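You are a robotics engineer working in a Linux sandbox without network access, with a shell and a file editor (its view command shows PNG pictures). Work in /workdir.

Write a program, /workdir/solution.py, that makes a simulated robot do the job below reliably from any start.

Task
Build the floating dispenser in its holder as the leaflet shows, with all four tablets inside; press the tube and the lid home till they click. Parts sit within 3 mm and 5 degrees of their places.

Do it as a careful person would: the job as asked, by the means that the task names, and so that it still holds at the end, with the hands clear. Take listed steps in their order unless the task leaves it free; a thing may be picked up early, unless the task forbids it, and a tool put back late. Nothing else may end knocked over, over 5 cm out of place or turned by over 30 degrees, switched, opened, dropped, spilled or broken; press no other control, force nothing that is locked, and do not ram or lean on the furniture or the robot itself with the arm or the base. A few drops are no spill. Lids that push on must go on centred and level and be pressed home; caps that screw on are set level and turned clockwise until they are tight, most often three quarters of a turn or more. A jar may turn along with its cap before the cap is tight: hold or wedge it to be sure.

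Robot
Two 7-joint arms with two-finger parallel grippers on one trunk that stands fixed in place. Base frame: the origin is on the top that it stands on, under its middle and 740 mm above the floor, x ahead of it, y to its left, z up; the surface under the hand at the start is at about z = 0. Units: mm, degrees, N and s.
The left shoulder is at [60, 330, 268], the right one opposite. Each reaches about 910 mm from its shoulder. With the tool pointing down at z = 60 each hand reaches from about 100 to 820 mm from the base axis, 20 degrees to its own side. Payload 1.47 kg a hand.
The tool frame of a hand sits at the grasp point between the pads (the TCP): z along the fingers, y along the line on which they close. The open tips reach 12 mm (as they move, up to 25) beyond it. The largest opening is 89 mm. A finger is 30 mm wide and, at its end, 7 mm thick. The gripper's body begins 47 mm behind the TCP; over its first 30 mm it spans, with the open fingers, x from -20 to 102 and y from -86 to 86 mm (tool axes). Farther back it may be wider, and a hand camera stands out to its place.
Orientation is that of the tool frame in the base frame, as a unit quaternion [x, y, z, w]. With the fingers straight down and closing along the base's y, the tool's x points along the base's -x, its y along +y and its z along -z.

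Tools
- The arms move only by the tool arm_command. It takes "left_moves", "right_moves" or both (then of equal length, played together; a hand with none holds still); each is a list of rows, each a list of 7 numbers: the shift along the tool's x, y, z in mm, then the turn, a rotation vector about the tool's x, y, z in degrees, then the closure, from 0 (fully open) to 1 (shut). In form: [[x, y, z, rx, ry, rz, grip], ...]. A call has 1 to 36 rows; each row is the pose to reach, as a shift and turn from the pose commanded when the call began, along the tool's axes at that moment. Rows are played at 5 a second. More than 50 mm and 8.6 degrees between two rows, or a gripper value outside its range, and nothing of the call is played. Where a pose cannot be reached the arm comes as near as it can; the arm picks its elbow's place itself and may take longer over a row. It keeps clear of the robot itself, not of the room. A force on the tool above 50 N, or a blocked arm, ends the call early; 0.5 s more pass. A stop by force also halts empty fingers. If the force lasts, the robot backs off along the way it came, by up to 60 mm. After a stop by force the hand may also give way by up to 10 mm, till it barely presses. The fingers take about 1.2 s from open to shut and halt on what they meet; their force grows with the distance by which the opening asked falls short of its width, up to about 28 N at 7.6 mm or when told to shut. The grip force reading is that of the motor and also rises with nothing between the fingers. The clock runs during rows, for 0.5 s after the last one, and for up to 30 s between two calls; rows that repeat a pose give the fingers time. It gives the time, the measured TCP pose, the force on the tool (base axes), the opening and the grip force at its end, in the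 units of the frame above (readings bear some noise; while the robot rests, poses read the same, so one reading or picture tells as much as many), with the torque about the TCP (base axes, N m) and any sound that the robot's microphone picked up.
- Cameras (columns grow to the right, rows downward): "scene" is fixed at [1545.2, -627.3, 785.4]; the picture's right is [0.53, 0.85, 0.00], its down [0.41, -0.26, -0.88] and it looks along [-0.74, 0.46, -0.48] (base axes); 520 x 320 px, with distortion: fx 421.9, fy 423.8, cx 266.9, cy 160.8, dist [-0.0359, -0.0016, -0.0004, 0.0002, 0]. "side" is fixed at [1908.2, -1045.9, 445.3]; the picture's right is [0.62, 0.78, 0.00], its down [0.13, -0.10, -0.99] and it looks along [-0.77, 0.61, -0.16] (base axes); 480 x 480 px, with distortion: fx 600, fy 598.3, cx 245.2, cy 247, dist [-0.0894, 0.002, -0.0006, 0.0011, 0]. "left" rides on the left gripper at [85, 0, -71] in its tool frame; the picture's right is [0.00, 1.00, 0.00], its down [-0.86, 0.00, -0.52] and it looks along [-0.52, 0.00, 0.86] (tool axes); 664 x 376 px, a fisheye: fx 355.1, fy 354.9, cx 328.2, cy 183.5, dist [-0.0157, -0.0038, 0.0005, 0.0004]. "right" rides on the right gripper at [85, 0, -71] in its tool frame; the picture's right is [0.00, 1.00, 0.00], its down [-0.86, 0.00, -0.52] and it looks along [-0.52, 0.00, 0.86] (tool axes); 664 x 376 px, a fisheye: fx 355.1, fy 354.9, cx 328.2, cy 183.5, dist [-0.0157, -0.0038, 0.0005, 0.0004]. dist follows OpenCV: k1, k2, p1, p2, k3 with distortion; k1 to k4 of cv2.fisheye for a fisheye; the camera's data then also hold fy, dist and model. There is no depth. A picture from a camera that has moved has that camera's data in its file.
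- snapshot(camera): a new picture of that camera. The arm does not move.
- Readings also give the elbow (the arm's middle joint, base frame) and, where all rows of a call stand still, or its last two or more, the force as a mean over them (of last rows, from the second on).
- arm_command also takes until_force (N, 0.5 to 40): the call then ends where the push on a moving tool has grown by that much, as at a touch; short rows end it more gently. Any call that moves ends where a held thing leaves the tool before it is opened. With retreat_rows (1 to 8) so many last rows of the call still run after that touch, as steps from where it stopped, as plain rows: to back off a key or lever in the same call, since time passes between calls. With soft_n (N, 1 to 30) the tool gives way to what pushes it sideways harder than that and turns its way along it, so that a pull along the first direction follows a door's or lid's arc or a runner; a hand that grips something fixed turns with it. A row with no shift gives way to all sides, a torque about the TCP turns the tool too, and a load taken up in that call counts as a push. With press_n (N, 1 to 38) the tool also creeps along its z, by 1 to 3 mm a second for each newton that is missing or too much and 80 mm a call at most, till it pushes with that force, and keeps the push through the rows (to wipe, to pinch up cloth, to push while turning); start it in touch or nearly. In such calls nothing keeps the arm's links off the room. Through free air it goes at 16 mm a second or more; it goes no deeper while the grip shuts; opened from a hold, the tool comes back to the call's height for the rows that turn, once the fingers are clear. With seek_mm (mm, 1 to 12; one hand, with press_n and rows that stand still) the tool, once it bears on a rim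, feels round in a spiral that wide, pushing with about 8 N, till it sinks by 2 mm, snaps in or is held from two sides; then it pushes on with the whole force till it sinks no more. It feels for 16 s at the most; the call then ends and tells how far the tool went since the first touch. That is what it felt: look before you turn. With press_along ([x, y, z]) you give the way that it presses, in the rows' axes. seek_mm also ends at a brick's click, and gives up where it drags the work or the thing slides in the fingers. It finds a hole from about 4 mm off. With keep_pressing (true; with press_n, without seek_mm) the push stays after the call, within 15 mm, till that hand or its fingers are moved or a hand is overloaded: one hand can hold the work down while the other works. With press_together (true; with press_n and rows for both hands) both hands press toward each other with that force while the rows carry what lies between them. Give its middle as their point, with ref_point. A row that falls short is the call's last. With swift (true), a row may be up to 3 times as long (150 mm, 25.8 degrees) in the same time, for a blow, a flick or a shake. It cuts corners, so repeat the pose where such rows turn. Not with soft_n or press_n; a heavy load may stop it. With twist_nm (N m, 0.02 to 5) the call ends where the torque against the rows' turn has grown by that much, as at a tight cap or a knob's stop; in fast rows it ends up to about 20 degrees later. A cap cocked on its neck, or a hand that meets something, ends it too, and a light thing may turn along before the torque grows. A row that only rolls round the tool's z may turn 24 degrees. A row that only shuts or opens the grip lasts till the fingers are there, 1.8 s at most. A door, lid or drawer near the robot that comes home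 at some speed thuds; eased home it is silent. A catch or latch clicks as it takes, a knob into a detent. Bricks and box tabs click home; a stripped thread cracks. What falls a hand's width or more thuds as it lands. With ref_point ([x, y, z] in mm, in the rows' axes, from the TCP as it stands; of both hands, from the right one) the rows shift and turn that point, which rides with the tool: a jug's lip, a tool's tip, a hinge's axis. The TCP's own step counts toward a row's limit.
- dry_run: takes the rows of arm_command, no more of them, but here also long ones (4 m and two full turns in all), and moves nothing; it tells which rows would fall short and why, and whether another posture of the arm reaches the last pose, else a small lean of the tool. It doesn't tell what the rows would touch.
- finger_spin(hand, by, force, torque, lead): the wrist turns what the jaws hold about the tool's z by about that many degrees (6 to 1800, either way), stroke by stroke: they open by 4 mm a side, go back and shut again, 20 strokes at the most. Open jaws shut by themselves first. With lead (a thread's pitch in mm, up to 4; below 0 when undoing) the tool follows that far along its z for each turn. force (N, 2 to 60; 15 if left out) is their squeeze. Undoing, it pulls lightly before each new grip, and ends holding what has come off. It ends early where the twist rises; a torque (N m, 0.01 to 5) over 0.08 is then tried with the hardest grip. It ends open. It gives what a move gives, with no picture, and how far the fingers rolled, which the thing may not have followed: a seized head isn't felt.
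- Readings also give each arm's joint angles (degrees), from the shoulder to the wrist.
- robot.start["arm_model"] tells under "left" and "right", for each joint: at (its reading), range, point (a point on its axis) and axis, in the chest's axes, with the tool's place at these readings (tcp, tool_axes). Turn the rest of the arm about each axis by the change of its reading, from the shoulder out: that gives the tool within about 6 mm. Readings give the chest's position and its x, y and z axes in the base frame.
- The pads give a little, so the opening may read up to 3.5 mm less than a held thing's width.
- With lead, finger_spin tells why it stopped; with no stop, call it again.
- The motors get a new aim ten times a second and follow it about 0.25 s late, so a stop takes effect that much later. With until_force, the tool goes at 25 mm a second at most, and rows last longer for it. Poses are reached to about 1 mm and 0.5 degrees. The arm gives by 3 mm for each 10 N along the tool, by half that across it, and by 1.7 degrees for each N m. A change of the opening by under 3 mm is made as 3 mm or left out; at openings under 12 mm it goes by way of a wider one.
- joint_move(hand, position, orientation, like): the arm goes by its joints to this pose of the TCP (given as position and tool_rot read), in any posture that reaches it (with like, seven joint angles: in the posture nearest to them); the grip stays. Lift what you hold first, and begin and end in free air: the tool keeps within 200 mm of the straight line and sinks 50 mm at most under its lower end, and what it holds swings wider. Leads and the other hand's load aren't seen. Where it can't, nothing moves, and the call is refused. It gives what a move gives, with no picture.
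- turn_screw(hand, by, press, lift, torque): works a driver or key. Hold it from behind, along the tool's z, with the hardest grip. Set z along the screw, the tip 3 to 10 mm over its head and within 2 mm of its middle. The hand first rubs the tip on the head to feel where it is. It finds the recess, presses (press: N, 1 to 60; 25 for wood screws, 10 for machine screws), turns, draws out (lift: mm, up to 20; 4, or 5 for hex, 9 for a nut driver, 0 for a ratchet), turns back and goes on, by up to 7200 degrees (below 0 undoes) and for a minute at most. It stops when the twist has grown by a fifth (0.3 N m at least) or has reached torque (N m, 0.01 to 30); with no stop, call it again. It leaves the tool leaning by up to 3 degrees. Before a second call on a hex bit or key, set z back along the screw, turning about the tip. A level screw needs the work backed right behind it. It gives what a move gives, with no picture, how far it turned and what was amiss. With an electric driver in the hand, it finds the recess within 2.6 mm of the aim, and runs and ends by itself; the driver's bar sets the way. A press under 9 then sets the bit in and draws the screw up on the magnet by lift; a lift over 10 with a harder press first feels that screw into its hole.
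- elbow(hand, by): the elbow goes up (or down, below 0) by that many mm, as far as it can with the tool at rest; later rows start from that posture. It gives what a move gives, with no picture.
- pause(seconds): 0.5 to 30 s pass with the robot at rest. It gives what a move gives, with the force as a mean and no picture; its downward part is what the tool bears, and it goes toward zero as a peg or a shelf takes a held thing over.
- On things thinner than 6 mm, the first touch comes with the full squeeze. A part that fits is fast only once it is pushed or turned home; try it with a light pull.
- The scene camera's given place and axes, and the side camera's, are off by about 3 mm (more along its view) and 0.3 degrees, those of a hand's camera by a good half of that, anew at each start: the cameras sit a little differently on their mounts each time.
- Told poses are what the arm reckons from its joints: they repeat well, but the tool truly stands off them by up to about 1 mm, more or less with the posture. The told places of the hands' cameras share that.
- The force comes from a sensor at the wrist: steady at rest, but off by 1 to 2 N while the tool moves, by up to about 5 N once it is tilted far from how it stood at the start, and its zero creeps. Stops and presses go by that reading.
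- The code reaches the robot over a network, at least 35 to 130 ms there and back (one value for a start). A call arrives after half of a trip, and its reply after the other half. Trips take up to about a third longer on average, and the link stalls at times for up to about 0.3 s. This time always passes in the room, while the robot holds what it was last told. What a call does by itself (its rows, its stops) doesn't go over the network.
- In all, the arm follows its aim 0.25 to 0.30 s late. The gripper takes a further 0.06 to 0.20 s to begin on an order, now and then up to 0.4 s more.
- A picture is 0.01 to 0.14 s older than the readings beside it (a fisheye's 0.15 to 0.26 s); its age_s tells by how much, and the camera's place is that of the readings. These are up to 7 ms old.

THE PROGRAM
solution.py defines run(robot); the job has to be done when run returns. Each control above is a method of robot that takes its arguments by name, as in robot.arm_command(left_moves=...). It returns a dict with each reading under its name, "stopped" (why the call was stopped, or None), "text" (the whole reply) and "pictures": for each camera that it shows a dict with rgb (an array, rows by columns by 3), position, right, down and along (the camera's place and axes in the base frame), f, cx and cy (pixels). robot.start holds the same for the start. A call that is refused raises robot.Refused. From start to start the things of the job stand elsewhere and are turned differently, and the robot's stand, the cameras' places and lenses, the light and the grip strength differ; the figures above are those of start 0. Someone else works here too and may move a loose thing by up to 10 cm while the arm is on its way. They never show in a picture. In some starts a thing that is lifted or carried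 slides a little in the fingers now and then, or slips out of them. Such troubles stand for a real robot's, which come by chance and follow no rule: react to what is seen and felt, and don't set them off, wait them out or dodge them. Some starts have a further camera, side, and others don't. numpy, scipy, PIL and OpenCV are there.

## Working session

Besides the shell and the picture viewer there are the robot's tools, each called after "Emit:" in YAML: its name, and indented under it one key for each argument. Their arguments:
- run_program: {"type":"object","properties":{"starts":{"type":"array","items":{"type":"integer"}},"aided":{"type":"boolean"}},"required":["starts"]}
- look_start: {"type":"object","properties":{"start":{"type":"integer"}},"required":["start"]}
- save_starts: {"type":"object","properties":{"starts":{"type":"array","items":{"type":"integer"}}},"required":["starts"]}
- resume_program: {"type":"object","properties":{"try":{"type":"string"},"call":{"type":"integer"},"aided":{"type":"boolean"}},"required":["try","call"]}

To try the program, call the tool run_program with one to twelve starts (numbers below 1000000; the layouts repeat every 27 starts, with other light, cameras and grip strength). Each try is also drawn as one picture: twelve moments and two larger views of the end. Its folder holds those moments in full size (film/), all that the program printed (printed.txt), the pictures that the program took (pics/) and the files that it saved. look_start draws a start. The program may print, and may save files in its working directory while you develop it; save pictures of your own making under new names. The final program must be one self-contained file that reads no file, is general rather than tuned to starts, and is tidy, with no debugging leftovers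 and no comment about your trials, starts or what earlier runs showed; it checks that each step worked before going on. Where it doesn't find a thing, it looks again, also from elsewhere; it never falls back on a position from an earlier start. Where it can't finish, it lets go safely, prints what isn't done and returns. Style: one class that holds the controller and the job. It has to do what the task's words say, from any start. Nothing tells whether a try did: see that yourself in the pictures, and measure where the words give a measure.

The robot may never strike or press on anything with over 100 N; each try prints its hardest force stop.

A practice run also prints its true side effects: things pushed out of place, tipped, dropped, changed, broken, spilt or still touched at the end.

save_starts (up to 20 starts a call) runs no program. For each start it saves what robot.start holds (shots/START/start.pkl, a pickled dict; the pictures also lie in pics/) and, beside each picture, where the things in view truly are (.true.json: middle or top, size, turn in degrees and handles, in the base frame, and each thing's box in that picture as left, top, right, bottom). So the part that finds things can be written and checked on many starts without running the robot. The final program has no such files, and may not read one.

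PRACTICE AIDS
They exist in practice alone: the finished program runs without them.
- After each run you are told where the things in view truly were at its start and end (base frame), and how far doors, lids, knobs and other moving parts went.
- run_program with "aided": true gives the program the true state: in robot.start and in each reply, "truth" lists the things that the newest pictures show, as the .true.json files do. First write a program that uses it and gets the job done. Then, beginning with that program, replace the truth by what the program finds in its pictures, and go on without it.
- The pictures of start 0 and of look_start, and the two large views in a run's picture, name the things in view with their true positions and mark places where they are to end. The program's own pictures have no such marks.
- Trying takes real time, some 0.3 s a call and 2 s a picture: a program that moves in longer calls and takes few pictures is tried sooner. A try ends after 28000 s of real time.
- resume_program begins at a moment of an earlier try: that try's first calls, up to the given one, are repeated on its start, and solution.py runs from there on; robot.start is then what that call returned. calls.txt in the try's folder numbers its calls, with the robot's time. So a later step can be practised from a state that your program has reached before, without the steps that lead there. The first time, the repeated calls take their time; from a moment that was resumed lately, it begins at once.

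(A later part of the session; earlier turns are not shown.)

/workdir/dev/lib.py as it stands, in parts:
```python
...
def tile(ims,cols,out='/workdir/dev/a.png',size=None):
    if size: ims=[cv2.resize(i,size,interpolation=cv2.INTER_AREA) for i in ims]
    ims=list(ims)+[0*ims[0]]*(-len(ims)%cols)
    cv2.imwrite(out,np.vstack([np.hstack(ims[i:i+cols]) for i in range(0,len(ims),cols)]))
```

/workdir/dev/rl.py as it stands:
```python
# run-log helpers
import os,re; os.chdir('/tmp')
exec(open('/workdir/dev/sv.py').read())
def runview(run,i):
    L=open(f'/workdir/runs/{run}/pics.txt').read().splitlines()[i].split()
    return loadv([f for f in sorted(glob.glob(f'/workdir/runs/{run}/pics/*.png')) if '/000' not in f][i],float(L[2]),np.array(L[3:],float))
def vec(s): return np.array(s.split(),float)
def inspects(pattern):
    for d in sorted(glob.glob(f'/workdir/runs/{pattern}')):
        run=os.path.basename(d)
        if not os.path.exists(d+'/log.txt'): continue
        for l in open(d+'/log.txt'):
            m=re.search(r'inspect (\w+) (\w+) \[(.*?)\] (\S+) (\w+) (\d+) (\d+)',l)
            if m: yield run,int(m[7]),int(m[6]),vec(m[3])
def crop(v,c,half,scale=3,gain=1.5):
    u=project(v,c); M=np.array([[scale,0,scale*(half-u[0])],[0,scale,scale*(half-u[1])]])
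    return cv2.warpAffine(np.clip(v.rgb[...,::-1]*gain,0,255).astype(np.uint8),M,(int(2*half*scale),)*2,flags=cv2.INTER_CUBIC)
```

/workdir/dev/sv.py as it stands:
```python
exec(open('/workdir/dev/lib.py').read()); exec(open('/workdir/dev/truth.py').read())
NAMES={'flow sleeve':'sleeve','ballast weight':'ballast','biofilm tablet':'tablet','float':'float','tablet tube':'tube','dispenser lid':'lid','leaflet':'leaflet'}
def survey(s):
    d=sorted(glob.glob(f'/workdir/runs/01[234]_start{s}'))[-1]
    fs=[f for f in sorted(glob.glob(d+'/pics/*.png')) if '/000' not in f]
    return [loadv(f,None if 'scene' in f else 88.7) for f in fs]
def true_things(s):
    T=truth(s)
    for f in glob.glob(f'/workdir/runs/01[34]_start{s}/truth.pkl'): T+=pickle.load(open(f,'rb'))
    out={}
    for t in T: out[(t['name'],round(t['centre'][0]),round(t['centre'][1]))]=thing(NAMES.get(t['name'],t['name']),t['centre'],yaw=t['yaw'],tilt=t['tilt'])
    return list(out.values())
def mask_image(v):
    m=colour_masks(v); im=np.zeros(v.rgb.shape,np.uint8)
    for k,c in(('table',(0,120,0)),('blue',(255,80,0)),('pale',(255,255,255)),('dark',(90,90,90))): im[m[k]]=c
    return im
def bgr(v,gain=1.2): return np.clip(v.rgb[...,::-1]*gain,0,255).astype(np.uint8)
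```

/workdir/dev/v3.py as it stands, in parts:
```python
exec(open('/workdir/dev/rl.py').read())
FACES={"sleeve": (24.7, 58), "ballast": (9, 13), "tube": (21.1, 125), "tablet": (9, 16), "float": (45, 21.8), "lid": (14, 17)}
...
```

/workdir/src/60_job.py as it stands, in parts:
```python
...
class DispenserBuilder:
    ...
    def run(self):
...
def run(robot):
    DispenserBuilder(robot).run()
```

Emit:
run_program:
  starts: [108,111,112,114,115,116,117,118,119,120,121,122]

```text
start 108: the program ran to its end; ended at 662 s after 405 calls; force stops 0; side effects: none; picture: runs/022_start108/film.png
truly, at the start (base frame, mm): flow sleeve middle [680.0, -201.0, 29.0], turned -107.0 degrees; ballast weight middle [333.0, -98.0, 7.0], turned -118.0 degrees; biofilm tablet middle [618.0, 93.0, 8.0], turned 31.0 degrees; biofilm tablet middle [737.0, -1.0, 8.0], turned -122.0 degrees; biofilm tablet middle [437.0, -14.0, 8.0], turned 80.0 degrees; biofilm tablet middle [673.0, 22.0, 8.0], turned -109.0 degrees; float middle [327.0, 191.0, 19.0], turned 103.0 degrees; tablet tube middle [497.0, -150.0, 27.0], turned -79.0 degrees; dispenser lid middle [686.0, -118.0, 9.0], turned -25.0 degrees
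truly, at the end (base frame, mm): flow sleeve middle [600.0, -20.0, 41.0], turned -88.0 degrees; ballast weight middle [601.0, -20.0, 23.0], turned -127.0 degrees; biofilm tablet middle [600.0, -20.0, 58.0], turned 14.0 degrees; biofilm tablet middle [601.0, -19.0, 74.0], turned -21.0 degrees; biofilm tablet middle [599.0, -20.0, 42.0], turned 71.0 degrees; biofilm tablet middle [601.0, -20.0, 90.0], turned 138.0 degrees; float middle [601.0, -19.0, 123.0], turned 63.0 degrees; tablet tube middle [600.0, -20.0, 93.0], turned -86.0 degrees; dispenser lid middle [600.0, -20.0, 151.0], turned -6.0 degrees
 296.6 s  setback: the tablet can't be taken where it is
 327.6 s  setback: the tablet did not come down on the table
 343.8 s  setback: the tablet did not come down on the table
 354.3 s  setback: the tablet did not come down on the table
 375.6 s  setback: the tablet did not come down on the table
 383.3 s  setback: the tablet did not come down on the table
 391.4 s  setback: the tablet did not come down on the table
 400.5 s  setback: the tablet did not come down on the table
 411.8 s  setback: the tablet did not come down on the table
 419.8 s  setback: the tablet did not come down on the table
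Done: the dispenser is built.

start 111: the program ran to its end; ended at 413 s after 287 calls; force stops 0; side effects: none; picture: runs/022_start111/film.png
truly, at the start (base frame, mm): flow sleeve middle [472.0, 223.0, 29.0], turned 35.0 degrees; ballast weight middle [285.0, 162.0, 7.0], turned 87.0 degrees; biofilm tablet middle [364.0, -236.0, 8.0], turned 130.0 degrees; biofilm tablet middle [415.0, -86.0, 8.0], turned 86.0 degrees; biofilm tablet middle [220.0, 83.0, 8.0], turned 19.0 degrees; biofilm tablet middle [482.0, 57.0, 8.0], turned 33.0 degrees; float middle [324.0, 354.0, 19.0], turned -8.0 degrees; tablet tube middle [123.0, 121.0, 27.0], turned -93.0 degrees; dispenser lid middle [125.0, -90.0, 9.0], turned -142.0 degrees; leaflet middle [645.0, -134.0, 133.0], turned -90.0 degrees
truly, at the end (base frame, mm): flow sleeve middle [331.0, 50.0, 41.0], turned 35.0 degrees; ballast weight middle [331.0, 51.0, 23.0], turned 84.0 degrees; biofilm tablet middle [330.0, 50.0, 74.0], turned 152.0 degrees; biofilm tablet middle [331.0, 50.0, 58.0], turned 101.0 degrees; biofilm tablet middle [330.0, 51.0, 90.0], turned 6.0 degrees; float middle [331.0, 49.0, 123.0], turned -63.0 degrees; tablet tube middle [331.0, 50.0, 93.0], turned -163.0 degrees; dispenser lid middle [331.0, 50.0, 151.0], turned -107.0 degrees
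 107.7 s  setback: the tube can't be taken where it is
Done: the dispenser is built.

start 112: the program ran to its end; ended at 509 s after 342 calls; force stops 0; side effects: none; picture: runs/022_start112/film.png
truly, at the start (base frame, mm): flow sleeve middle [168.0, 232.0, 29.0], turned 113.0 degrees; ballast weight middle [214.0, 306.0, 7.0], turned 165.0 degrees; biofilm tablet middle [422.0, 45.0, 8.0], turned 175.0 degrees; biofilm tablet middle [358.0, -103.0, 8.0], turned -154.0 degrees; biofilm tablet middle [166.0, 76.0, 8.0], turned -173.0 degrees; biofilm tablet middle [182.0, -82.0, 8.0], turned 146.0 degrees; float middle [499.0, 364.0, 19.0], turned 169.0 degrees; tablet tube middle [327.0, 270.0, 27.0], turned 166.0 degrees; dispenser lid middle [303.0, 164.0, 9.0], turned 63.0 degrees; leaflet middle [636.0, 25.0, 133.0], turned -94.0 degrees
truly, at the end (base frame, mm): flow sleeve middle [280.0, 49.0, 41.0], turned 53.0 degrees; ballast weight middle [279.0, 50.0, 23.0], turned -172.0 degrees; biofilm tablet middle [281.0, 50.0, 58.0], turned 166.0 degrees; biofilm tablet middle [281.0, 48.0, 42.0], turned -154.0 degrees; biofilm tablet middle [280.0, 50.0, 90.0], turned 161.0 degrees; biofilm tablet middle [281.0, 51.0, 74.0], turned 164.0 degrees; float middle [280.0, 49.0, 123.0], turned 122.0 degrees; tablet tube middle [280.0, 49.0, 93.0], turned 73.0 degrees; dispenser lid middle [280.0, 49.0, 151.0], turned 33.0 degrees
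  74.1 s  setback: the sleeve is not where or as it was seen
Done: the dispenser is built.

start 114: the program ran to its end; ended at 670 s after 426 calls; force stops 0; side effects: none; picture: runs/022_start114/film.png
truly, at the start (base frame, mm): flow sleeve middle [227.0, 17.0, 29.0], turned -103.0 degrees; ballast weight middle [240.0, -61.0, 7.0], turned -126.0 degrees; biofilm tablet middle [416.0, 26.0, 8.0], turned 72.0 degrees; biofilm tablet middle [111.0, -422.0, 8.0], turned 119.0 degrees; biofilm tablet middle [451.0, -89.0, 8.0], turned -77.0 degrees; biofilm tablet middle [389.0, -304.0, 8.0], turned 124.0 degrees; float middle [370.0, 225.0, 19.0], turned -4.0 degrees; tablet tube middle [192.0, 171.0, 27.0], turned -142.0 degrees; dispenser lid middle [190.0, -171.0, 9.0], turned -125.0 degrees; leaflet middle [662.0, -338.0, 133.0], turned -78.0 degrees
truly, at the end (base frame, mm): flow sleeve middle [330.0, -151.0, 41.0], turned -137.0 degrees; ballast weight middle [330.0, -152.0, 23.0], turned -138.0 degrees; biofilm tablet middle [331.0, -150.0, 58.0], turned 55.0 degrees; biofilm tablet middle [352.0, 48.0, 18.0], turned 21.0 degrees; biofilm tablet middle [332.0, -151.0, 42.0], turned -93.0 degrees; biofilm tablet middle [330.0, -150.0, 74.0], turned 84.0 degrees; float middle [370.0, 225.0, 19.0], turned -4.0 degrees; tablet tube middle [330.0, -151.0, 93.0], turned -5.0 degrees; dispenser lid middle [190.0, -171.0, 9.0], turned -125.0 degrees
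 150.2 s  setback: the tube did not come down on the table
 172.1 s  setback: the tube is not where or as it was seen
 244.1 s  setback: the tablet slipped out of the fingers
 289.9 s  setback: there is no room to put the tablet down
 320.2 s  setback: the tablet is not where or as it was seen
 483.6 s  setback: the tablet is not where or as it was seen
 499.5 s  setback: the tablet is not where or as it was seen
 510.2 s  setback: the tablet is not where or as it was seen
 521.9 s  setback: the tablet is not where or as it was seen
 535.3 s  setback: the tablet is not where or as it was seen
 548.2 s  setback: the tablet is not where or as it was seen
 561.7 s  setback: the tablet is not where or as it was seen
 586.7 s  setback: the tablet is not where or as it was seen
 594.2 s  setback: the tablet is not where or as it was seen
 640.9 s  setback: the tablet sits badly in the fingers
 661.8 s  setback: the tablet is not where or as it was seen
Stopped: the tablet is not where or as it was seen.
Not done: the tablet is not in; the float is not in; the lid is not in.

start 115: the program ran to its end; ended at 395 s after 277 calls; force stops 0; side effects: none; picture: runs/022_start115/film.png
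truly, at the start (base frame, mm): flow sleeve middle [478.0, 114.0, 29.0], turned 83.0 degrees; ballast weight middle [286.0, -80.0, 7.0], turned -10.0 degrees; biofilm tablet middle [738.0, -79.0, 8.0], turned 157.0 degrees; biofilm tablet middle [364.0, -22.0, 8.0], turned 163.0 degrees; biofilm tablet middle [400.0, -200.0, 8.0], turned 113.0 degrees; biofilm tablet middle [673.0, 33.0, 8.0], turned 80.0 degrees; float middle [268.0, 158.0, 19.0], turned 56.0 degrees; tablet tube middle [595.0, -195.0, 27.0], turned 150.0 degrees; dispenser lid middle [623.0, 113.0, 9.0], turned 33.0 degrees; leaflet middle [592.0, 342.0, 133.0], turned 1.0 degrees
truly, at the end (base frame, mm): flow sleeve middle [501.0, -20.0, 41.0], turned 72.0 degrees; ballast weight middle [500.0, -20.0, 23.0], turned -24.0 degrees; biofilm tablet middle [501.0, -21.0, 90.0], turned -170.0 degrees; biofilm tablet middle [500.0, -20.0, 42.0], turned 171.0 degrees; biofilm tablet middle [500.0, -21.0, 58.0], turned 130.0 degrees; biofilm tablet middle [501.0, -20.0, 74.0], turned 70.0 degrees; float middle [500.0, -20.0, 123.0], turned 27.0 degrees; tablet tube middle [501.0, -20.0, 93.0], turned -169.0 degrees; dispenser lid middle [501.0, -20.0, 151.0], turned 12.0 degrees; leaflet middle [592.0, 342.0, 133.0], turned 1.0 degrees
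Done: the dispenser is built.

start 116: the program ran to its end; ended at 446 s after 297 calls; force stops 0; side effects: none; picture: runs/022_start116/film.png
truly, at the start (base frame, mm): flow sleeve middle [278.0, 209.0, 29.0], turned -65.0 degrees; ballast weight middle [206.0, 128.0, 7.0], turned 165.0 degrees; biofilm tablet middle [196.0, 208.0, 8.0], turned 28.0 degrees; biofilm tablet middle [467.0, -17.0, 8.0], turned -26.0 degrees; biofilm tablet middle [443.0, 50.0, 8.0], turned -128.0 degrees; biofilm tablet middle [381.0, -183.0, 8.0], turned 157.0 degrees; float middle [231.0, 375.0, 19.0], turned 173.0 degrees; tablet tube middle [170.0, -56.0, 27.0], turned -146.0 degrees; dispenser lid middle [369.0, 203.0, 9.0], turned 17.0 degrees; leaflet middle [639.0, 16.0, 133.0], turned -87.0 degrees
truly, at the end (base frame, mm): flow sleeve middle [331.0, 50.0, 41.0], turned -76.0 degrees; ballast weight middle [330.0, 49.0, 23.0], turned 165.0 degrees; biofilm tablet middle [331.0, 51.0, 90.0], turned 2.0 degrees; biofilm tablet middle [330.0, 51.0, 42.0], turned -46.0 degrees; biofilm tablet middle [330.0, 50.0, 74.0], turned -132.0 degrees; biofilm tablet middle [331.0, 48.0, 58.0], turned 156.0 degrees; float middle [331.0, 49.0, 123.0], turned 107.0 degrees; tablet tube middle [331.0, 50.0, 93.0], turned 158.0 degrees; dispenser lid middle [331.0, 50.0, 151.0], turned -3.0 degrees
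 101.4 s  setback: the fingers closed to 0.0 mm, which is no ballast
 104.0 s  setback: the ballast is not where or as it was seen
Done: the dispenser is built.

start 117: the program ran to its end; ended at 502 s after 327 calls; force stops 0; side effects: none; picture: runs/022_start117/film.png
truly, at the start (base frame, mm): flow sleeve middle [369.0, -199.0, 29.0], turned -37.0 degrees; ballast weight middle [340.0, -95.0, 7.0], turned -149.0 degrees; biofilm tablet middle [742.0, 109.0, 8.0], turned -9.0 degrees; biofilm tablet middle [630.0, -158.0, 8.0], turned 165.0 degrees; biofilm tablet middle [417.0, 99.0, 8.0], turned -155.0 degrees; biofilm tablet middle [810.0, -227.0, 8.0], turned -118.0 degrees; float middle [256.0, 159.0, 19.0], turned 156.0 degrees; tablet tube middle [619.0, 119.0, 27.0], turned 152.0 degrees; dispenser lid middle [780.0, 16.0, 9.0], turned 106.0 degrees; leaflet middle [591.0, 341.0, 133.0], turned 0.0 degrees
truly, at the end (base frame, mm): flow sleeve middle [601.0, -20.0, 41.0], turned -27.0 degrees; ballast weight middle [600.0, -19.0, 23.0], turned -145.0 degrees; biofilm tablet middle [601.0, -19.0, 74.0], turned -121.0 degrees; biofilm tablet middle [599.0, -20.0, 58.0], turned -162.0 degrees; biofilm tablet middle [601.0, -20.0, 42.0], turned -164.0 degrees; biofilm tablet middle [602.0, -20.0, 90.0], turned -125.0 degrees; float middle [601.0, -21.0, 123.0], turned 111.0 degrees; tablet tube middle [601.0, -20.0, 93.0], turned -135.0 degrees; dispenser lid middle [601.0, -20.0, 151.0], turned 141.0 degrees; leaflet middle [591.0, 341.0, 133.0], turned 0.0 degrees
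 135.0 s  setback: no clear way for the arm
 243.7 s  setback: the fingers met something on the way to the tablet
 247.1 s  setback: the tablet is not where or as it was seen
Done: the dispenser is built.

start 118: the program ran to its end; ended at 560 s after 335 calls; force stops 0; side effects: none; picture: runs/022_start118/film.png
truly, at the start (base frame, mm): flow sleeve middle [147.0, -41.0, 29.0], turned -59.0 degrees; ballast weight middle [103.0, 84.0, 7.0], turned -117.0 degrees; biofilm tablet middle [217.0, -488.0, 8.0], turned -78.0 degrees; biofilm tablet middle [401.0, -103.0, 8.0], turned -48.0 degrees; biofilm tablet middle [390.0, -265.0, 8.0], turned -108.0 degrees; biofilm tablet middle [147.0, -153.0, 8.0], turned 71.0 degrees; float middle [277.0, 211.0, 19.0], turned -28.0 degrees; tablet tube middle [273.0, 23.0, 27.0], turned 25.0 degrees; dispenser lid middle [226.0, -325.0, 9.0], turned -50.0 degrees; leaflet middle [578.0, -346.0, 133.0], turned -88.0 degrees
truly, at the end (base frame, mm): flow sleeve middle [280.0, -149.0, 41.0], turned -54.0 degrees; ballast weight middle [280.0, -148.0, 23.0], turned -159.0 degrees; biofilm tablet middle [281.0, -148.0, 90.0], turned 7.0 degrees; biofilm tablet middle [279.0, -150.0, 42.0], turned -66.0 degrees; biofilm tablet middle [280.0, -150.0, 58.0], turned -129.0 degrees; biofilm tablet middle [280.0, -150.0, 74.0], turned 129.0 degrees; float middle [281.0, -149.0, 123.0], turned -63.0 degrees; tablet tube middle [280.0, -149.0, 93.0], turned 1.0 degrees; dispenser lid middle [280.0, -149.0, 151.0], turned -5.0 degrees; leaflet middle [578.0, -346.0, 133.0], turned -88.0 degrees
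 277.8 s  setback: the fingers closed to 0.0 mm, which is no tablet
 280.6 s  setback: the tablet is not where or as it was seen
Done: the dispenser is built.

start 119: the program crashed; ended at 102 s after 53 calls; force stops 0; side effects: fd sleeve is still touched; picture: runs/022_start119/film.png
truly, at the start (base frame, mm): flow sleeve middle [269.0, 147.0, 29.0], turned 4.0 degrees; ballast weight middle [243.0, -16.0, 7.0], turned 89.0 degrees; biofilm tablet middle [313.0, 2.0, 8.0], turned -101.0 degrees; biofilm tablet middle [254.0, -294.0, 8.0], turned -118.0 degrees; biofilm tablet middle [487.0, -242.0, 8.0], turned -64.0 degrees; biofilm tablet middle [415.0, -209.0, 8.0], turned -161.0 degrees; float middle [493.0, 188.0, 19.0], turned -3.0 degrees; tablet tube middle [453.0, -56.0, 27.0], turned -86.0 degrees; dispenser lid middle [172.0, -186.0, 9.0], turned -8.0 degrees; leaflet middle [635.0, -191.0, 133.0], turned -91.0 degrees
truly, at the end (base frame, mm): flow sleeve middle [331.0, -101.0, 41.0], turned -18.0 degrees; ballast weight middle [243.0, -16.0, 7.0], turned 89.0 degrees; biofilm tablet middle [313.0, 2.0, 8.0], turned -101.0 degrees; biofilm tablet middle [254.0, -294.0, 8.0], turned -118.0 degrees; biofilm tablet middle [487.0, -242.0, 8.0], turned -64.0 degrees; biofilm tablet middle [415.0, -209.0, 8.0], turned -161.0 degrees; float middle [493.0, 188.0, 19.0], turned -3.0 degrees; tablet tube middle [453.0, -56.0, 27.0], turned -86.0 degrees; dispenser lid middle [172.0, -186.0, 9.0], turned -8.0 degrees; leaflet middle [635.0, -191.0, 133.0], turned -91.0 degrees
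", line 203, in _run_module_as_main
  File "<frozen runpy>", line 88, in _run_code
  File "solution.py", line 1773, in run
    DispenserBuilder(robot).run()
    ~~~~~~~~~~~~~~~~~~~~~~~~~~~^^
  File "solution.py", line 1750, in run
    self.advance()
    ~~~~~~~~~~~~^^
  File "solution.py", line 1742, in advance
    self.build_in(self.fetch(kind))
    ~~~~~~~~~~~~~^^^^^^^^^^^^^^^^^^
  File "solution.py", line 1651, in build_in
    self.insert(hand)
    ~~~~~~~~~~~^^^^^^
  File "solution.py", line 1617, in insert
    self.debug("seek", kind, self.pose(hand)[0] - pos, self.readings[hand + "_wrist_force"], self.readings["stopped"], self.readings["text"].splitlines()[-2:])
    ~~~~~~~~~~^^^^^^^^^^^^^^^^^^^^^^^^^^^^^^^^^^^^^^^^^^^^^^^^^^^^^^^^^^^^^^^^^^^^^^^^^^^^^^^^^^^^^^^^^^^^^^^^^^^^^^^^^^^^^^^^^^^^^^^^^^^^^^^^^^^^^^^^^^^^^^^^^
  File "solution.py", line 1766, in debug
    print(f"{self.readings['clock']:6.1f}  .", *(round(each, 2) if isinstance(each, float) else np.round(each, 2) if isinstance(each, list) else each for each in values), file=LOG, flush=True)
    ~~~~~^^^^^^^^^^^^^^^^^^^^^^^^^^^^^^^^^^^^^^^^^^^^^^^^^^^^^^^^^^^^^^^^^^^^^^^^^^^^^^^^^^^^^^^^^^^^^^^^^^^^^^^^^^^^^^^^^^^^^^^^^^^^^^^^^^^^^^^^^^^^^^^^^^^^^^^^^^^^^^^^^^^^^^^^^^^^^^^^^^^^^^^
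  File "solution.py", line 1766, in <genexpr>
    print(f"{self.readings['clock']:6.1f}  .", *(round(each, 2) if isinstance(each, float) else np.round(each, 2) if isinstance(each, list) else each for each in values), file=LOG, flush=True)
                                                                                                ~~~~~~~~^^^^^^^^^
    return _wrapfunc(a, 'round', decimals=decimals, out=out)
    return _wrapit(obj, method, *args, **kwds)
    result = getattr(arr, method)(*args, **kwds)
numpy._core._exceptions._UFuncNoLoopError: ufunc 'multiply' did not contain a loop with signature matching types (dtype('<U70'), dtype('float64')) -> None

start 120: the program ran to its end; ended at 476 s after 308 calls; force stops 0; side effects: none; picture: runs/022_start120/film.png
truly, at the start (base frame, mm): flow sleeve middle [342.0, 45.0, 29.0], turned -164.0 degrees; ballast weight middle [234.0, -69.0, 7.0], turned 133.0 degrees; biofilm tablet middle [322.0, -257.0, 8.0], turned 59.0 degrees; biofilm tablet middle [398.0, -269.0, 8.0], turned 3.0 degrees; biofilm tablet middle [447.0, -11.0, 8.0], turned -130.0 degrees; biofilm tablet middle [458.0, -97.0, 8.0], turned 164.0 degrees; float middle [263.0, 242.0, 19.0], turned 0.0 degrees; tablet tube middle [502.0, 120.0, 27.0], turned 179.0 degrees; dispenser lid middle [157.0, -130.0, 9.0], turned -132.0 degrees; leaflet middle [600.0, -334.0, 133.0], turned -91.0 degrees
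truly, at the end (base frame, mm): flow sleeve middle [331.0, -150.0, 41.0], turned -178.0 degrees; ballast weight middle [332.0, -149.0, 23.0], turned 125.0 degrees; biofilm tablet middle [331.0, -149.0, 90.0], turned 56.0 degrees; biofilm tablet middle [332.0, -150.0, 74.0], turned 36.0 degrees; biofilm tablet middle [331.0, -150.0, 42.0], turned -158.0 degrees; biofilm tablet middle [330.0, -149.0, 58.0], turned 149.0 degrees; float middle [330.0, -150.0, 123.0], turned -30.0 degrees; tablet tube middle [331.0, -150.0, 93.0], turned 145.0 degrees; dispenser lid middle [331.0, -150.0, 151.0], turned -47.0 degrees
 313.2 s  setback: the tablet slipped out of the fingers
 414.0 s  setback: the holder is out of this hand's reach
Done: the dispenser is built.

start 121: the program crashed; ended at 406 s after 264 calls; force stops 0; side effects: fd float is still touched; picture: runs/022_start121/film.png
truly, at the start (base frame, mm): flow sleeve middle [152.0, 155.0, 29.0], turned -93.0 degrees; ballast weight middle [385.0, -31.0, 7.0], turned 176.0 degrees; biofilm tablet middle [288.0, -188.0, 8.0], turned 17.0 degrees; biofilm tablet middle [219.0, -194.0, 8.0], turned 26.0 degrees; biofilm tablet middle [372.0, 129.0, 8.0], turned -101.0 degrees; biofilm tablet middle [379.0, -141.0, 8.0], turned -25.0 degrees; float middle [219.0, 300.0, 19.0], turned 70.0 degrees; tablet tube middle [138.0, -4.0, 27.0], turned 151.0 degrees; dispenser lid middle [135.0, -126.0, 9.0], turned 35.0 degrees; leaflet middle [549.0, -71.0, 133.0], turned -87.0 degrees
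truly, at the end (base frame, mm): flow sleeve middle [280.0, -51.0, 41.0], turned -95.0 degrees; ballast weight middle [280.0, -51.0, 23.0], turned -160.0 degrees; biofilm tablet middle [281.0, -52.0, 74.0], turned 24.0 degrees; biofilm tablet middle [280.0, -51.0, 90.0], turned 37.0 degrees; biofilm tablet middle [281.0, -51.0, 42.0], turned -95.0 degrees; biofilm tablet middle [280.0, -50.0, 58.0], turned 6.0 degrees; float middle [280.0, -52.0, 123.0], turned 49.0 degrees; tablet tube middle [280.0, -51.0, 93.0], turned -173.0 degrees; dispenser lid middle [135.0, -126.0, 9.0], turned 35.0 degrees; leaflet middle [549.0, -71.0, 133.0], turned -87.0 degrees
", line 203, in _run_module_as_main
  File "<frozen runpy>", line 88, in _run_code
  File "solution.py", line 1773, in run
    DispenserBuilder(robot).run()
    ~~~~~~~~~~~~~~~~~~~~~~~~~~~^^
  File "solution.py", line 1750, in run
    self.advance()
    ~~~~~~~~~~~~^^
  File "solution.py", line 1742, in advance
    self.build_in(self.fetch(kind))
    ~~~~~~~~~~~~~^^^^^^^^^^^^^^^^^^
  File "solution.py", line 1651, in build_in
    self.insert(hand)
    ~~~~~~~~~~~^^^^^^
  File "solution.py", line 1617, in insert
    self.debug("seek", kind, self.pose(hand)[0] - pos, self.readings[hand + "_wrist_force"], self.readings["stopped"], self.readings["text"].splitlines()[-2:])
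    ~~~~~~~~~~^^^^^^^^^^^^^^^^^^^^^^^^^^^^^^^^^^^^^^^^^^^^^^^^^^^^^^^^^^^^^^^^^^^^^^^^^^^^^^^^^^^^^^^^^^^^^^^^^^^^^^^^^^^^^^^^^^^^^^^^^^^^^^^^^^^^^^^^^^^^^^^^^
  File "solution.py", line 1766, in debug
    print(f"{self.readings['clock']:6.1f}  .", *(round(each, 2) if isinstance(each, float) else np.round(each, 2) if isinstance(each, list) else each for each in values), file=LOG, flush=True)
    ~~~~~^^^^^^^^^^^^^^^^^^^^^^^^^^^^^^^^^^^^^^^^^^^^^^^^^^^^^^^^^^^^^^^^^^^^^^^^^^^^^^^^^^^^^^^^^^^^^^^^^^^^^^^^^^^^^^^^^^^^^^^^^^^^^^^^^^^^^^^^^^^^^^^^^^^^^^^^^^^^^^^^^^^^^^^^^^^^^^^^^^^^^^^
  File "solution.py", line 1766, in <genexpr>
    print(f"{self.readings['clock']:6.1f}  .", *(round(each, 2) if isinstance(each, float) else np.round(each, 2) if isinstance(each, list) else each for each in values), file=LOG, flush=True)
                                                                                                ~~~~~~~~^^^^^^^^^
    return _wrapfunc(a, 'round', decimals=decimals, out=out)
    return _wrapit(obj, method, *args, **kwds)
    result = getattr(arr, method)(*args, **kwds)
numpy._core._exceptions._UFuncNoLoopError: ufunc 'multiply' did not contain a loop with signature matching types (dtype('<U70'), dtype('float64')) -> None

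start 122: the program ran to its end; ended at 438 s after 299 calls; force stops 0; side effects: none; picture: runs/022_start122/film.png
truly, at the start (base frame, mm): flow sleeve middle [142.0, -166.0, 29.0], turned -120.0 degrees; ballast weight middle [227.0, -35.0, 7.0], turned 172.0 degrees; biofilm tablet middle [200.0, -398.0, 8.0], turned -99.0 degrees; biofilm tablet middle [141.0, -4.0, 8.0], turned -53.0 degrees; biofilm tablet middle [388.0, -9.0, 8.0], turned -42.0 degrees; biofilm tablet middle [344.0, -197.0, 8.0], turned 73.0 degrees; float middle [377.0, 138.0, 19.0], turned -148.0 degrees; tablet tube middle [174.0, 136.0, 27.0], turned 154.0 degrees; dispenser lid middle [461.0, -87.0, 9.0], turned 157.0 degrees; leaflet middle [665.0, -91.0, 133.0], turned -91.0 degrees
truly, at the end (base frame, mm): flow sleeve middle [331.0, -99.0, 41.0], turned -135.0 degrees; ballast weight middle [330.0, -99.0, 23.0], turned 152.0 degrees; biofilm tablet middle [330.0, -100.0, 90.0], turned -23.0 degrees; biofilm tablet middle [329.0, -99.0, 58.0], turned -93.0 degrees; biofilm tablet middle [330.0, -99.0, 42.0], turned -25.0 degrees; biofilm tablet middle [331.0, -99.0, 74.0], turned 89.0 degrees; float middle [331.0, -99.0, 123.0], turned -155.0 degrees; tablet tube middle [331.0, -99.0, 93.0], turned 130.0 degrees; dispenser lid middle [331.0, -99.0, 151.0], turned 172.0 degrees
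 331.9 s  setback: the tablet slipped out of the fingers
Done: the dispenser is built.
```

```bash
cd /workdir; awk '$1>280 && $1<440' runs/022_start108/log.txt | cut -c1-170 | head -50; echo; tail -5 runs/022_start119/log.txt | cut -c1-200; echo; tail -6 runs/022_start121/log.txt | cut -c1-200; echo; awk '$1>125 && $1<200' runs/022_start114/log.txt | cut -c1-170
```

```text
 284.4  . down tablet [ 0.21 -0.31  0.34] [-0.6 -0.6  0.6] True
 287.2  . heard : thud
 290.4  . inspect left tube [598.7  -20.13  93.  ] 0.65 tablet 5 42 True -3.95 [0.55]
 290.4 s  the tablet is in
 296.6  . locate tablet [672.77  22.32   8.  ] [-0.29  0.    0.  ] 0.0 0.66 0.92 True [0.53 0.51] 0.0 43
 296.6 s  setback: the tablet can't be taken where it is
 300.3  . locate tablet [672.67  22.3    8.  ] [-0.28  0.27  0.  ] 0.0 0.72 0.91 True [0.53 0.53] 0.0 44
 305.7  . locate tablet [672.66  21.84   8.  ] [-0.67 -0.21  0.  ] 0.0 0.85 0.9 True [0.54 0.53] 0.0 45
 313.1  . grip tablet 35.5 28.6 [0.18 6.1  0.39]
 314.8  . held tablet [ 2.45  5.87 23.85] [4.12 0.31 2.27] 0.78 0.26 35.5 46
 314.8  . held tablet [15.41  5.1   5.37] [ 17.08  -0.45 -16.2 ] 13.51 0.29 35.5 46
 322.5  . held tablet [ 0.98  4.91 21.07] [ 2.65 -0.65 -0.51] 5.28 0.19 35.5 47
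 322.5  . held tablet [-12.52   5.36  24.92] [-10.85  -0.19   3.34] 41.26 0.35 35.5 47
 327.6 s  setback: the tablet did not come down on the table
 338.4  . held tablet [-11.49   5.38  26.45] [1.04 0.02 1.52] 34.16 0.28 35.5 48
 338.4  . held tablet [-2.54  4.99 17.99] [ 9.99 -0.38 -6.93] 36.42 0.29 35.5 48
 343.8 s  setback: the tablet did not come down on the table
 348.9  . held tablet [-8.08  4.22 23.7 ] [ 4.44 -1.15 -1.23] 34.05 0.3 35.5 49
 348.9  . held tablet [-2.99  5.09 18.36] [ 9.53 -0.28 -6.56] 36.57 0.32 35.5 49
 354.3 s  setback: the tablet did not come down on the table
 371.0  . held tablet [-5.9   3.7  21.18] [ 2.18 -0.52 -2.51] 35.83 0.32 35.5 50
 371.0  . held tablet [-4.08  4.14 19.42] [ 4.   -0.07 -4.28] 36.28 0.28 35.5 50
 375.6 s  setback: the tablet did not come down on the table
 378.8  . held tablet [-7.68  3.89 23.4 ] [-1.78  0.19  2.22] 36.64 0.31 35.2 51
 378.8  . held tablet [ 7.56  3.66 13.14] [13.45 -0.04 -8.05] 56.4 0.28 35.2 51
 383.3 s  setback: the tablet did not come down on the table
 386.9  . held tablet [-7.42  3.93 22.75] [ 0.26  0.04 -0.65] 36.89 0.37 35.2 52
 386.9  . held tablet [-8.82  3.69 24.08] [-1.14 -0.2   0.68] 35.53 0.4 35.2 52
 391.4 s  setback: the tablet did not come down on the table
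 395.8  . held tablet [-7.74  3.87 23.25] [-0.32 -0.06  0.49] 36.95 0.41 35.2 53
 395.8  . held tablet [ 3.73  3.94 14.75] [11.15  0.01 -8.  ] 50.97 0.24 35.2 53
 400.5 s  setback: the tablet did not come down on the table
 407.1  . held tablet [-9.04  4.02 20.51] [-1.3   0.15 -2.74] 44.09 0.29 35.2 54
 407.1  . held tablet [ 1.15  4.02 11.13] [  8.89   0.15 -12.11] 41.97 0.31 35.2 54
 411.8 s  setback: the tablet did not come down on the table
 415.5  . held tablet [-9.68  3.92 19.25] [-1.94  0.05 -4.  ] 39.75 0.34 35.2 55
 415.5  . held tablet [2.45 4.01 8.99] [ 10.19   0.13 -14.26] 40.31 0.37 35.2 55
 419.8 s  setback: the tablet did not come down on the table
 430.9  . held tablet [-12.46   3.86  15.03] [-2.79 -0.06 -4.22] 38.24 0.26 35.2 56
 430.9  . held tablet [3.29 3.27 6.17] [ 12.96  -0.65 -13.08] 23.17 0.31 35.2 56

  73.5  . held sleeve [-1.26 -0.34 31.34] [-1.7   0.22  1.55] 1.92 0.41 51.6 11
  73.5  . held sleeve [-1.71 -0.09 30.61] [-2.15  0.47  0.81] 1.05 0.4 51.6 11
  77.0  . held sleeve [-1.62  0.01 30.93] [-0.36  0.35 -0.42] 0.8 0.44 51.6 12
  77.0  . held sleeve [-1.54 -0.04 31.71] [-0.29  0.31  0.37] 1.6 0.42 51.6 12
  83.8  . down sleeve [ 0.02  0.34 17.8 ] [-1.2  0.5  0. ] True

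 361.0  . inspect right tube [280.27 -50.38  93.  ] 0.6 tablet 7 51 True -0.45 [0.53]
 368.3  . locate float [253.14 200.04  19.  ] [ 1.03 -0.51  0.  ] 0.0 0.73 0.93 True [0. 0.] 1.0 52
 374.5  . grip float 54.8 27.4 [-0.54 -0.04  0.01]
 375.9  . held float [-1.16  0.81 30.07] [-0.71  0.57  0.37] -0.64 0.72 54.8 53
 381.0  . held float [-1.03  0.65 30.43] [ 0.13 -0.17  0.35] -0.56 0.68 54.8 54
 388.7  . down float [0.29 0.57 5.16] [0.  0.  0.7] True

 131.5  . grip tube 44.3 27.1 [ 0.8  -0.51  0.68]
 132.9  . held tube [-30.81   0.    27.38] [-1.24  0.95  2.38] -65.39 0.55 44.3 20
 132.9  . held tube [-31.31  -0.09  27.59] [-1.74  0.85  2.59] -65.89 0.53 44.3 20
 146.2  . held tube [-30.99   0.16  27.49] [-0.19  0.16  0.11] -65.23 0.6 44.3 21
 150.2 s  setback: the tube did not come down on the table
 156.8  . held tube [-35.73   0.15  25.89] [-4.74 -0.01 -1.6 ] -67.37 0.3 43.6 22
 156.8  . held tube [-47.64   0.12  42.34] [-16.65  -0.04  14.85] -54.02 0.45 43.6 22
 167.9  . inspect right sleeve [ 330.9  -150.72   41.  ] 0.99 ballast 2 23 True
 172.1  . locate tube [320.66  49.4   62.5 ] [ 0.54 -1.51  0.  ] 0.0 0.69 0.91 True [0. 0.] 1.0 24
 172.1 s  setback: the tube is not where or as it was seen
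 177.1  . locate tube [320.63  48.9   62.5 ] [1.02 0.04 0.  ] 0.0 0.68 0.87 True [0. 0.] 1.0 25
 184.5  . grip tube 43.9 27.7 [-0.43  0.2  -0.19]
 186.1  . held tube [-0.15  0.45 37.18] [0.21 0.28 0.48] 0.09 0.76 43.9 26
 189.6  . held tube [ 0.55  0.59 37.48] [0.7  0.15 0.3 ] 0.13 0.69 43.6 27
 193.9  . down tube [0.28 0.42 0.12] [ 0.1 -0.2  0.4] True
 195.6  . press 16 [ 332.  -150.2  130.3] [-3.6 -2.1 14.8] False
 197.2  . heard : snap
 197.2  . press 22 [ 332.2 -150.   128.8] [-7.2 -2.7 21.9] True
 198.9  . eased [ 330.8 -150.7  129.2] [-0.6 -0.1  2.9] True
```

```bash
cd /workdir && cat > dev/pv.py <<'E'
# pv.py run idx idx ... : tiles raw pictures
exec(open('/workdir/dev/rl.py').read())
ims=[]; run=None
for a in sys.argv[1:]:
    if not a.isdigit(): run=a; continue
    im=bgr(runview(run,int(a)),1.3); cv2.putText(im,f'{run[4:]} #{a}',(5,20),0,.6,(0,255,255),2); ims.append(im)
tile(ims,2 if len(ims)<=6 else 3,size=None if len(ims)<=6 else (470,266))
E
python dev/pv.py 022_start114 21 22 022_start108 45 46 022_start119 12 022_start121 54
```

```text
(no output)
```

View /workdir/dev/a.png

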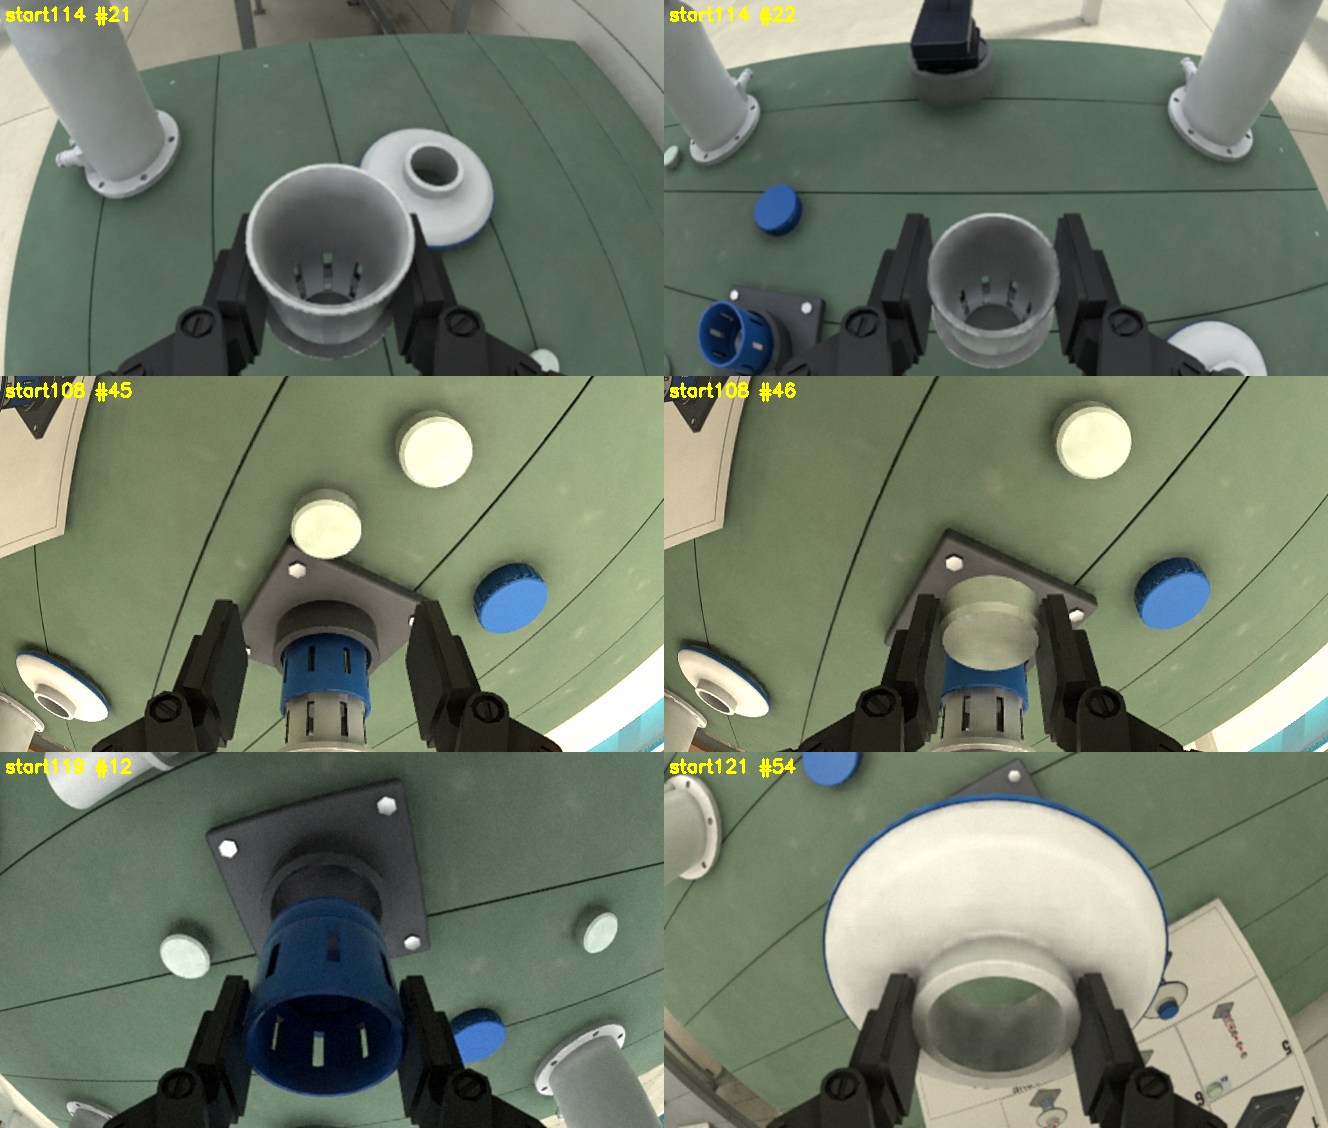

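```bash
cd /workdir && awk '$1>225' runs/022_start114/log.txt | grep -v "inspect\|thud\|down" | cut -c1-150 | head -70
```

```text
 231.8 s  the tablet is in
 233.9  . locate tablet [ 389.71 -303.81    8.  ] [ 0.33 -0.15  0.  ] 0.0 0.74 0.96 True [0.47 0.36] 0.0 33
 241.0  . grip tablet 35.3 27.5 [ 0.69 -0.09 -0.06]
 242.4  . held tablet [ 0.88  0.55 23.1 ] [ 0.69  1.21 -0.1 ] 1.42 0.7 35.3 34
 244.1  . slip None [ 388.6 -303.6  215.9] 23.0
 244.1 s  setback: the tablet slipped out of the fingers
 249.9  . locate tablet [416.34  26.96   8.  ] [ 0.56 -0.35  0.  ] 0.0 0.75 0.96 True [0.43 0.38] 0.0 35
 257.0  . grip tablet 35.3 26.9 [ 0.66 -0.06  0.14]
 258.4  . held tablet [ 1.1   0.59 23.59] [0.59 1.08 0.19] 1.02 0.66 35.3 36
 262.0  . held tablet [ 0.31  0.71 24.18] [-0.79  0.11  0.59] 0.35 0.73 35.3 37
 272.9 s  the tablet is in
 277.1  . locate tablet [ 111.39 -422.02    8.  ] [-0.9   0.55  0.  ] 0.0 0.9 0.96 True [0.45 0.43] 0.0 39
 281.1  . locate tablet [ 110.79 -422.29    8.  ] [-0.37  1.54  0.  ] 0.0 0.94 0.8 True [0.46 0.45] 0.0 40
 288.3  . grip tablet 36.0 28.3 [ 0.1  -0.49 -0.06]
 289.9  . held tablet [10.25  0.47 22.25] [-0.53  0.5   0.98] 42.62 0.58 36.0 41
 301.6  . held tablet [10.23  0.11 21.47] [-0.02 -0.36 -0.78] 42.67 0.71 35.6 42
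 314.0  . locate tablet [ 275.87 -575.54   18.  ] [0.74 0.52 0.  ] 90.0 0.76 0.86 True [0.55 1.  ] 1.0 43
 320.2  . locate tablet [ 276.6  -574.75   18.  ] [0.72 0.79 0.  ] 90.0 0.82 0.38 False [0.55 1.  ] 1.0 44
 320.2 s  setback: the tablet is not where or as it was seen
 332.9  . locate tablet [ 379.65 -303.56    8.  ] [0.39 0.43 0.  ] 0.0 0.72 0.96 True [0.44 0.42] 0.0 46
 340.0  . grip tablet 35.6 27.2 [ 0.35 -0.44 -0.36]
 341.4  . held tablet [-0.11 -0.04 23.05] [ 0.21 -0.56  0.15] 0.37 0.74 35.6 47
 345.9  . held tablet [-0.13  0.15 24.77] [-0.02  0.19  1.72] 0.24 0.67 35.3 48
 355.6 s  the tablet is in
 483.6 s  setback: the tablet is not where or as it was seen
 499.5  . locate tablet [ 275.86 -575.77   18.  ] [0.76 0.67 0.  ] 90.0 0.79 0.84 True [0.56 0.47] 0.0 70
 499.5 s  setback: the tablet is not where or as it was seen
 504.1  . locate tablet [ 276.39 -575.84   18.  ] [ 1.37 -0.57  0.  ] 90.0 0.64 0.81 True [0.62 0.56] 0.0 71
 510.2  . locate tablet [ 276.5  -575.13   18.  ] [0.12 0.71 0.  ] 90.0 0.82 0.36 False [0.62 0.56] 0.0 72
 510.2 s  setback: the tablet is not where or as it was seen
 516.9  . locate tablet [ 276.05 -575.75   18.  ] [0.58 0.56 0.  ] 90.0 0.75 0.88 True [0.56 0.6 ] 0.0 74
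 521.9  . locate tablet [ 276.15 -574.8    18.  ] [0.1  0.95 0.  ] 90.0 0.83 0.37 False [0.56 0.6 ] 0.0 75
 521.9 s  setback: the tablet is not where or as it was seen
 529.5  . locate tablet [ 275.92 -576.05   18.  ] [0.62 0.48 0.  ] 90.0 0.79 0.82 True [0.57 0.59] 0.0 77
 535.3  . locate tablet [ 276.25 -574.99   18.  ] [0.34 1.06 0.  ] 90.0 0.82 0.36 False [0.57 0.59] 0.0 78
 535.3 s  setback: the tablet is not where or as it was seen
 543.6  . locate tablet [ 275.98 -575.47   18.  ] [0.56 0.64 0.  ] 90.0 0.77 0.85 True [0.56 0.61] 0.0 80
 548.2  . locate tablet [ 276.04 -574.8    18.  ] [0.06 0.66 0.  ] 90.0 0.81 0.38 False [0.56 0.61] 0.0 81
 548.2 s  setback: the tablet is not where or as it was seen
 557.5  . locate tablet [ 276.16 -576.14   18.  ] [-0.13  0.12  0.  ] 90.0 0.6 0.65 False [0.6] 0.0 83
 561.7 s  setback: the tablet is not where or as it was seen
 586.7  . locate tablet [ 275.52 -575.51   18.  ] [1.06 0.71 0.  ] 90.0 0.78 0.79 True [0.57 0.5 ] 0.0 90
 586.7 s  setback: the tablet is not where or as it was seen
 589.4  . locate tablet [ 275.56 -575.47   18.  ] [0.68 0.46 0.  ] 90.0 0.76 0.87 True [0.56 0.57] 0.0 91
 594.2  . locate tablet [ 276.59 -574.86   18.  ] [1.03 0.61 0.  ] 90.0 0.86 0.4 False [0.56 0.57] 0.0 92
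 594.2 s  setback: the tablet is not where or as it was seen
 607.7  . locate tablet [ 276.82 -575.49   18.  ] [ 1.19 -0.09  0.  ] 90.0 0.76 0.29 False [0.6] 0.0 95
 627.1  . locate tablet [ 277.27 -573.84    8.  ] [-1.36 -0.1   0.  ] 0.0 0.32 0.84 True [0.45 0.45] 0.0 100
 634.3  . grip tablet 36.7 27.5 [-0.07 -0.16  0.24]
 635.8  . held tablet [ 3.84 -0.08 23.99] [ 3.99 -0.04  0.49] -0.9 0.28 36.7 101
 635.8  . held tablet [ 5.92 -0.67 21.56] [ 6.07 -0.62 -1.94] 1.25 0.33 36.7 101
 640.9  . held tablet [ 3.81 -0.3  24.08] [ 3.96 -0.25  0.58] -3.3 0.26 36.7 102
 640.9  . held tablet [ 8.03 -0.38 19.8 ] [ 8.18 -0.33 -3.7 ] 2.37 0.24 36.7 102
 640.9 s  setback: the tablet sits badly in the fingers
 648.2  . held tablet [ 4.67 -0.16 23.47] [ 4.83 -0.12 -0.03] -2.96 0.24 36.7 103
 648.2  . held tablet [ 0.31  0.06 15.84] [ 0.46  0.1  -7.66] -22.73 0.25 36.7 103
 661.8  . locate tablet [346.74  45.23   8.  ] [-3.26 -4.77  0.  ] 0.12 0.15 0.38 False [1. 1.] 1.0 105
 661.8 s  setback: the tablet is not where or as it was seen
```

```bash
cd /workdir && python dev/pv.py 022_start114 43 44 100 101
```

```text
(no output)
```

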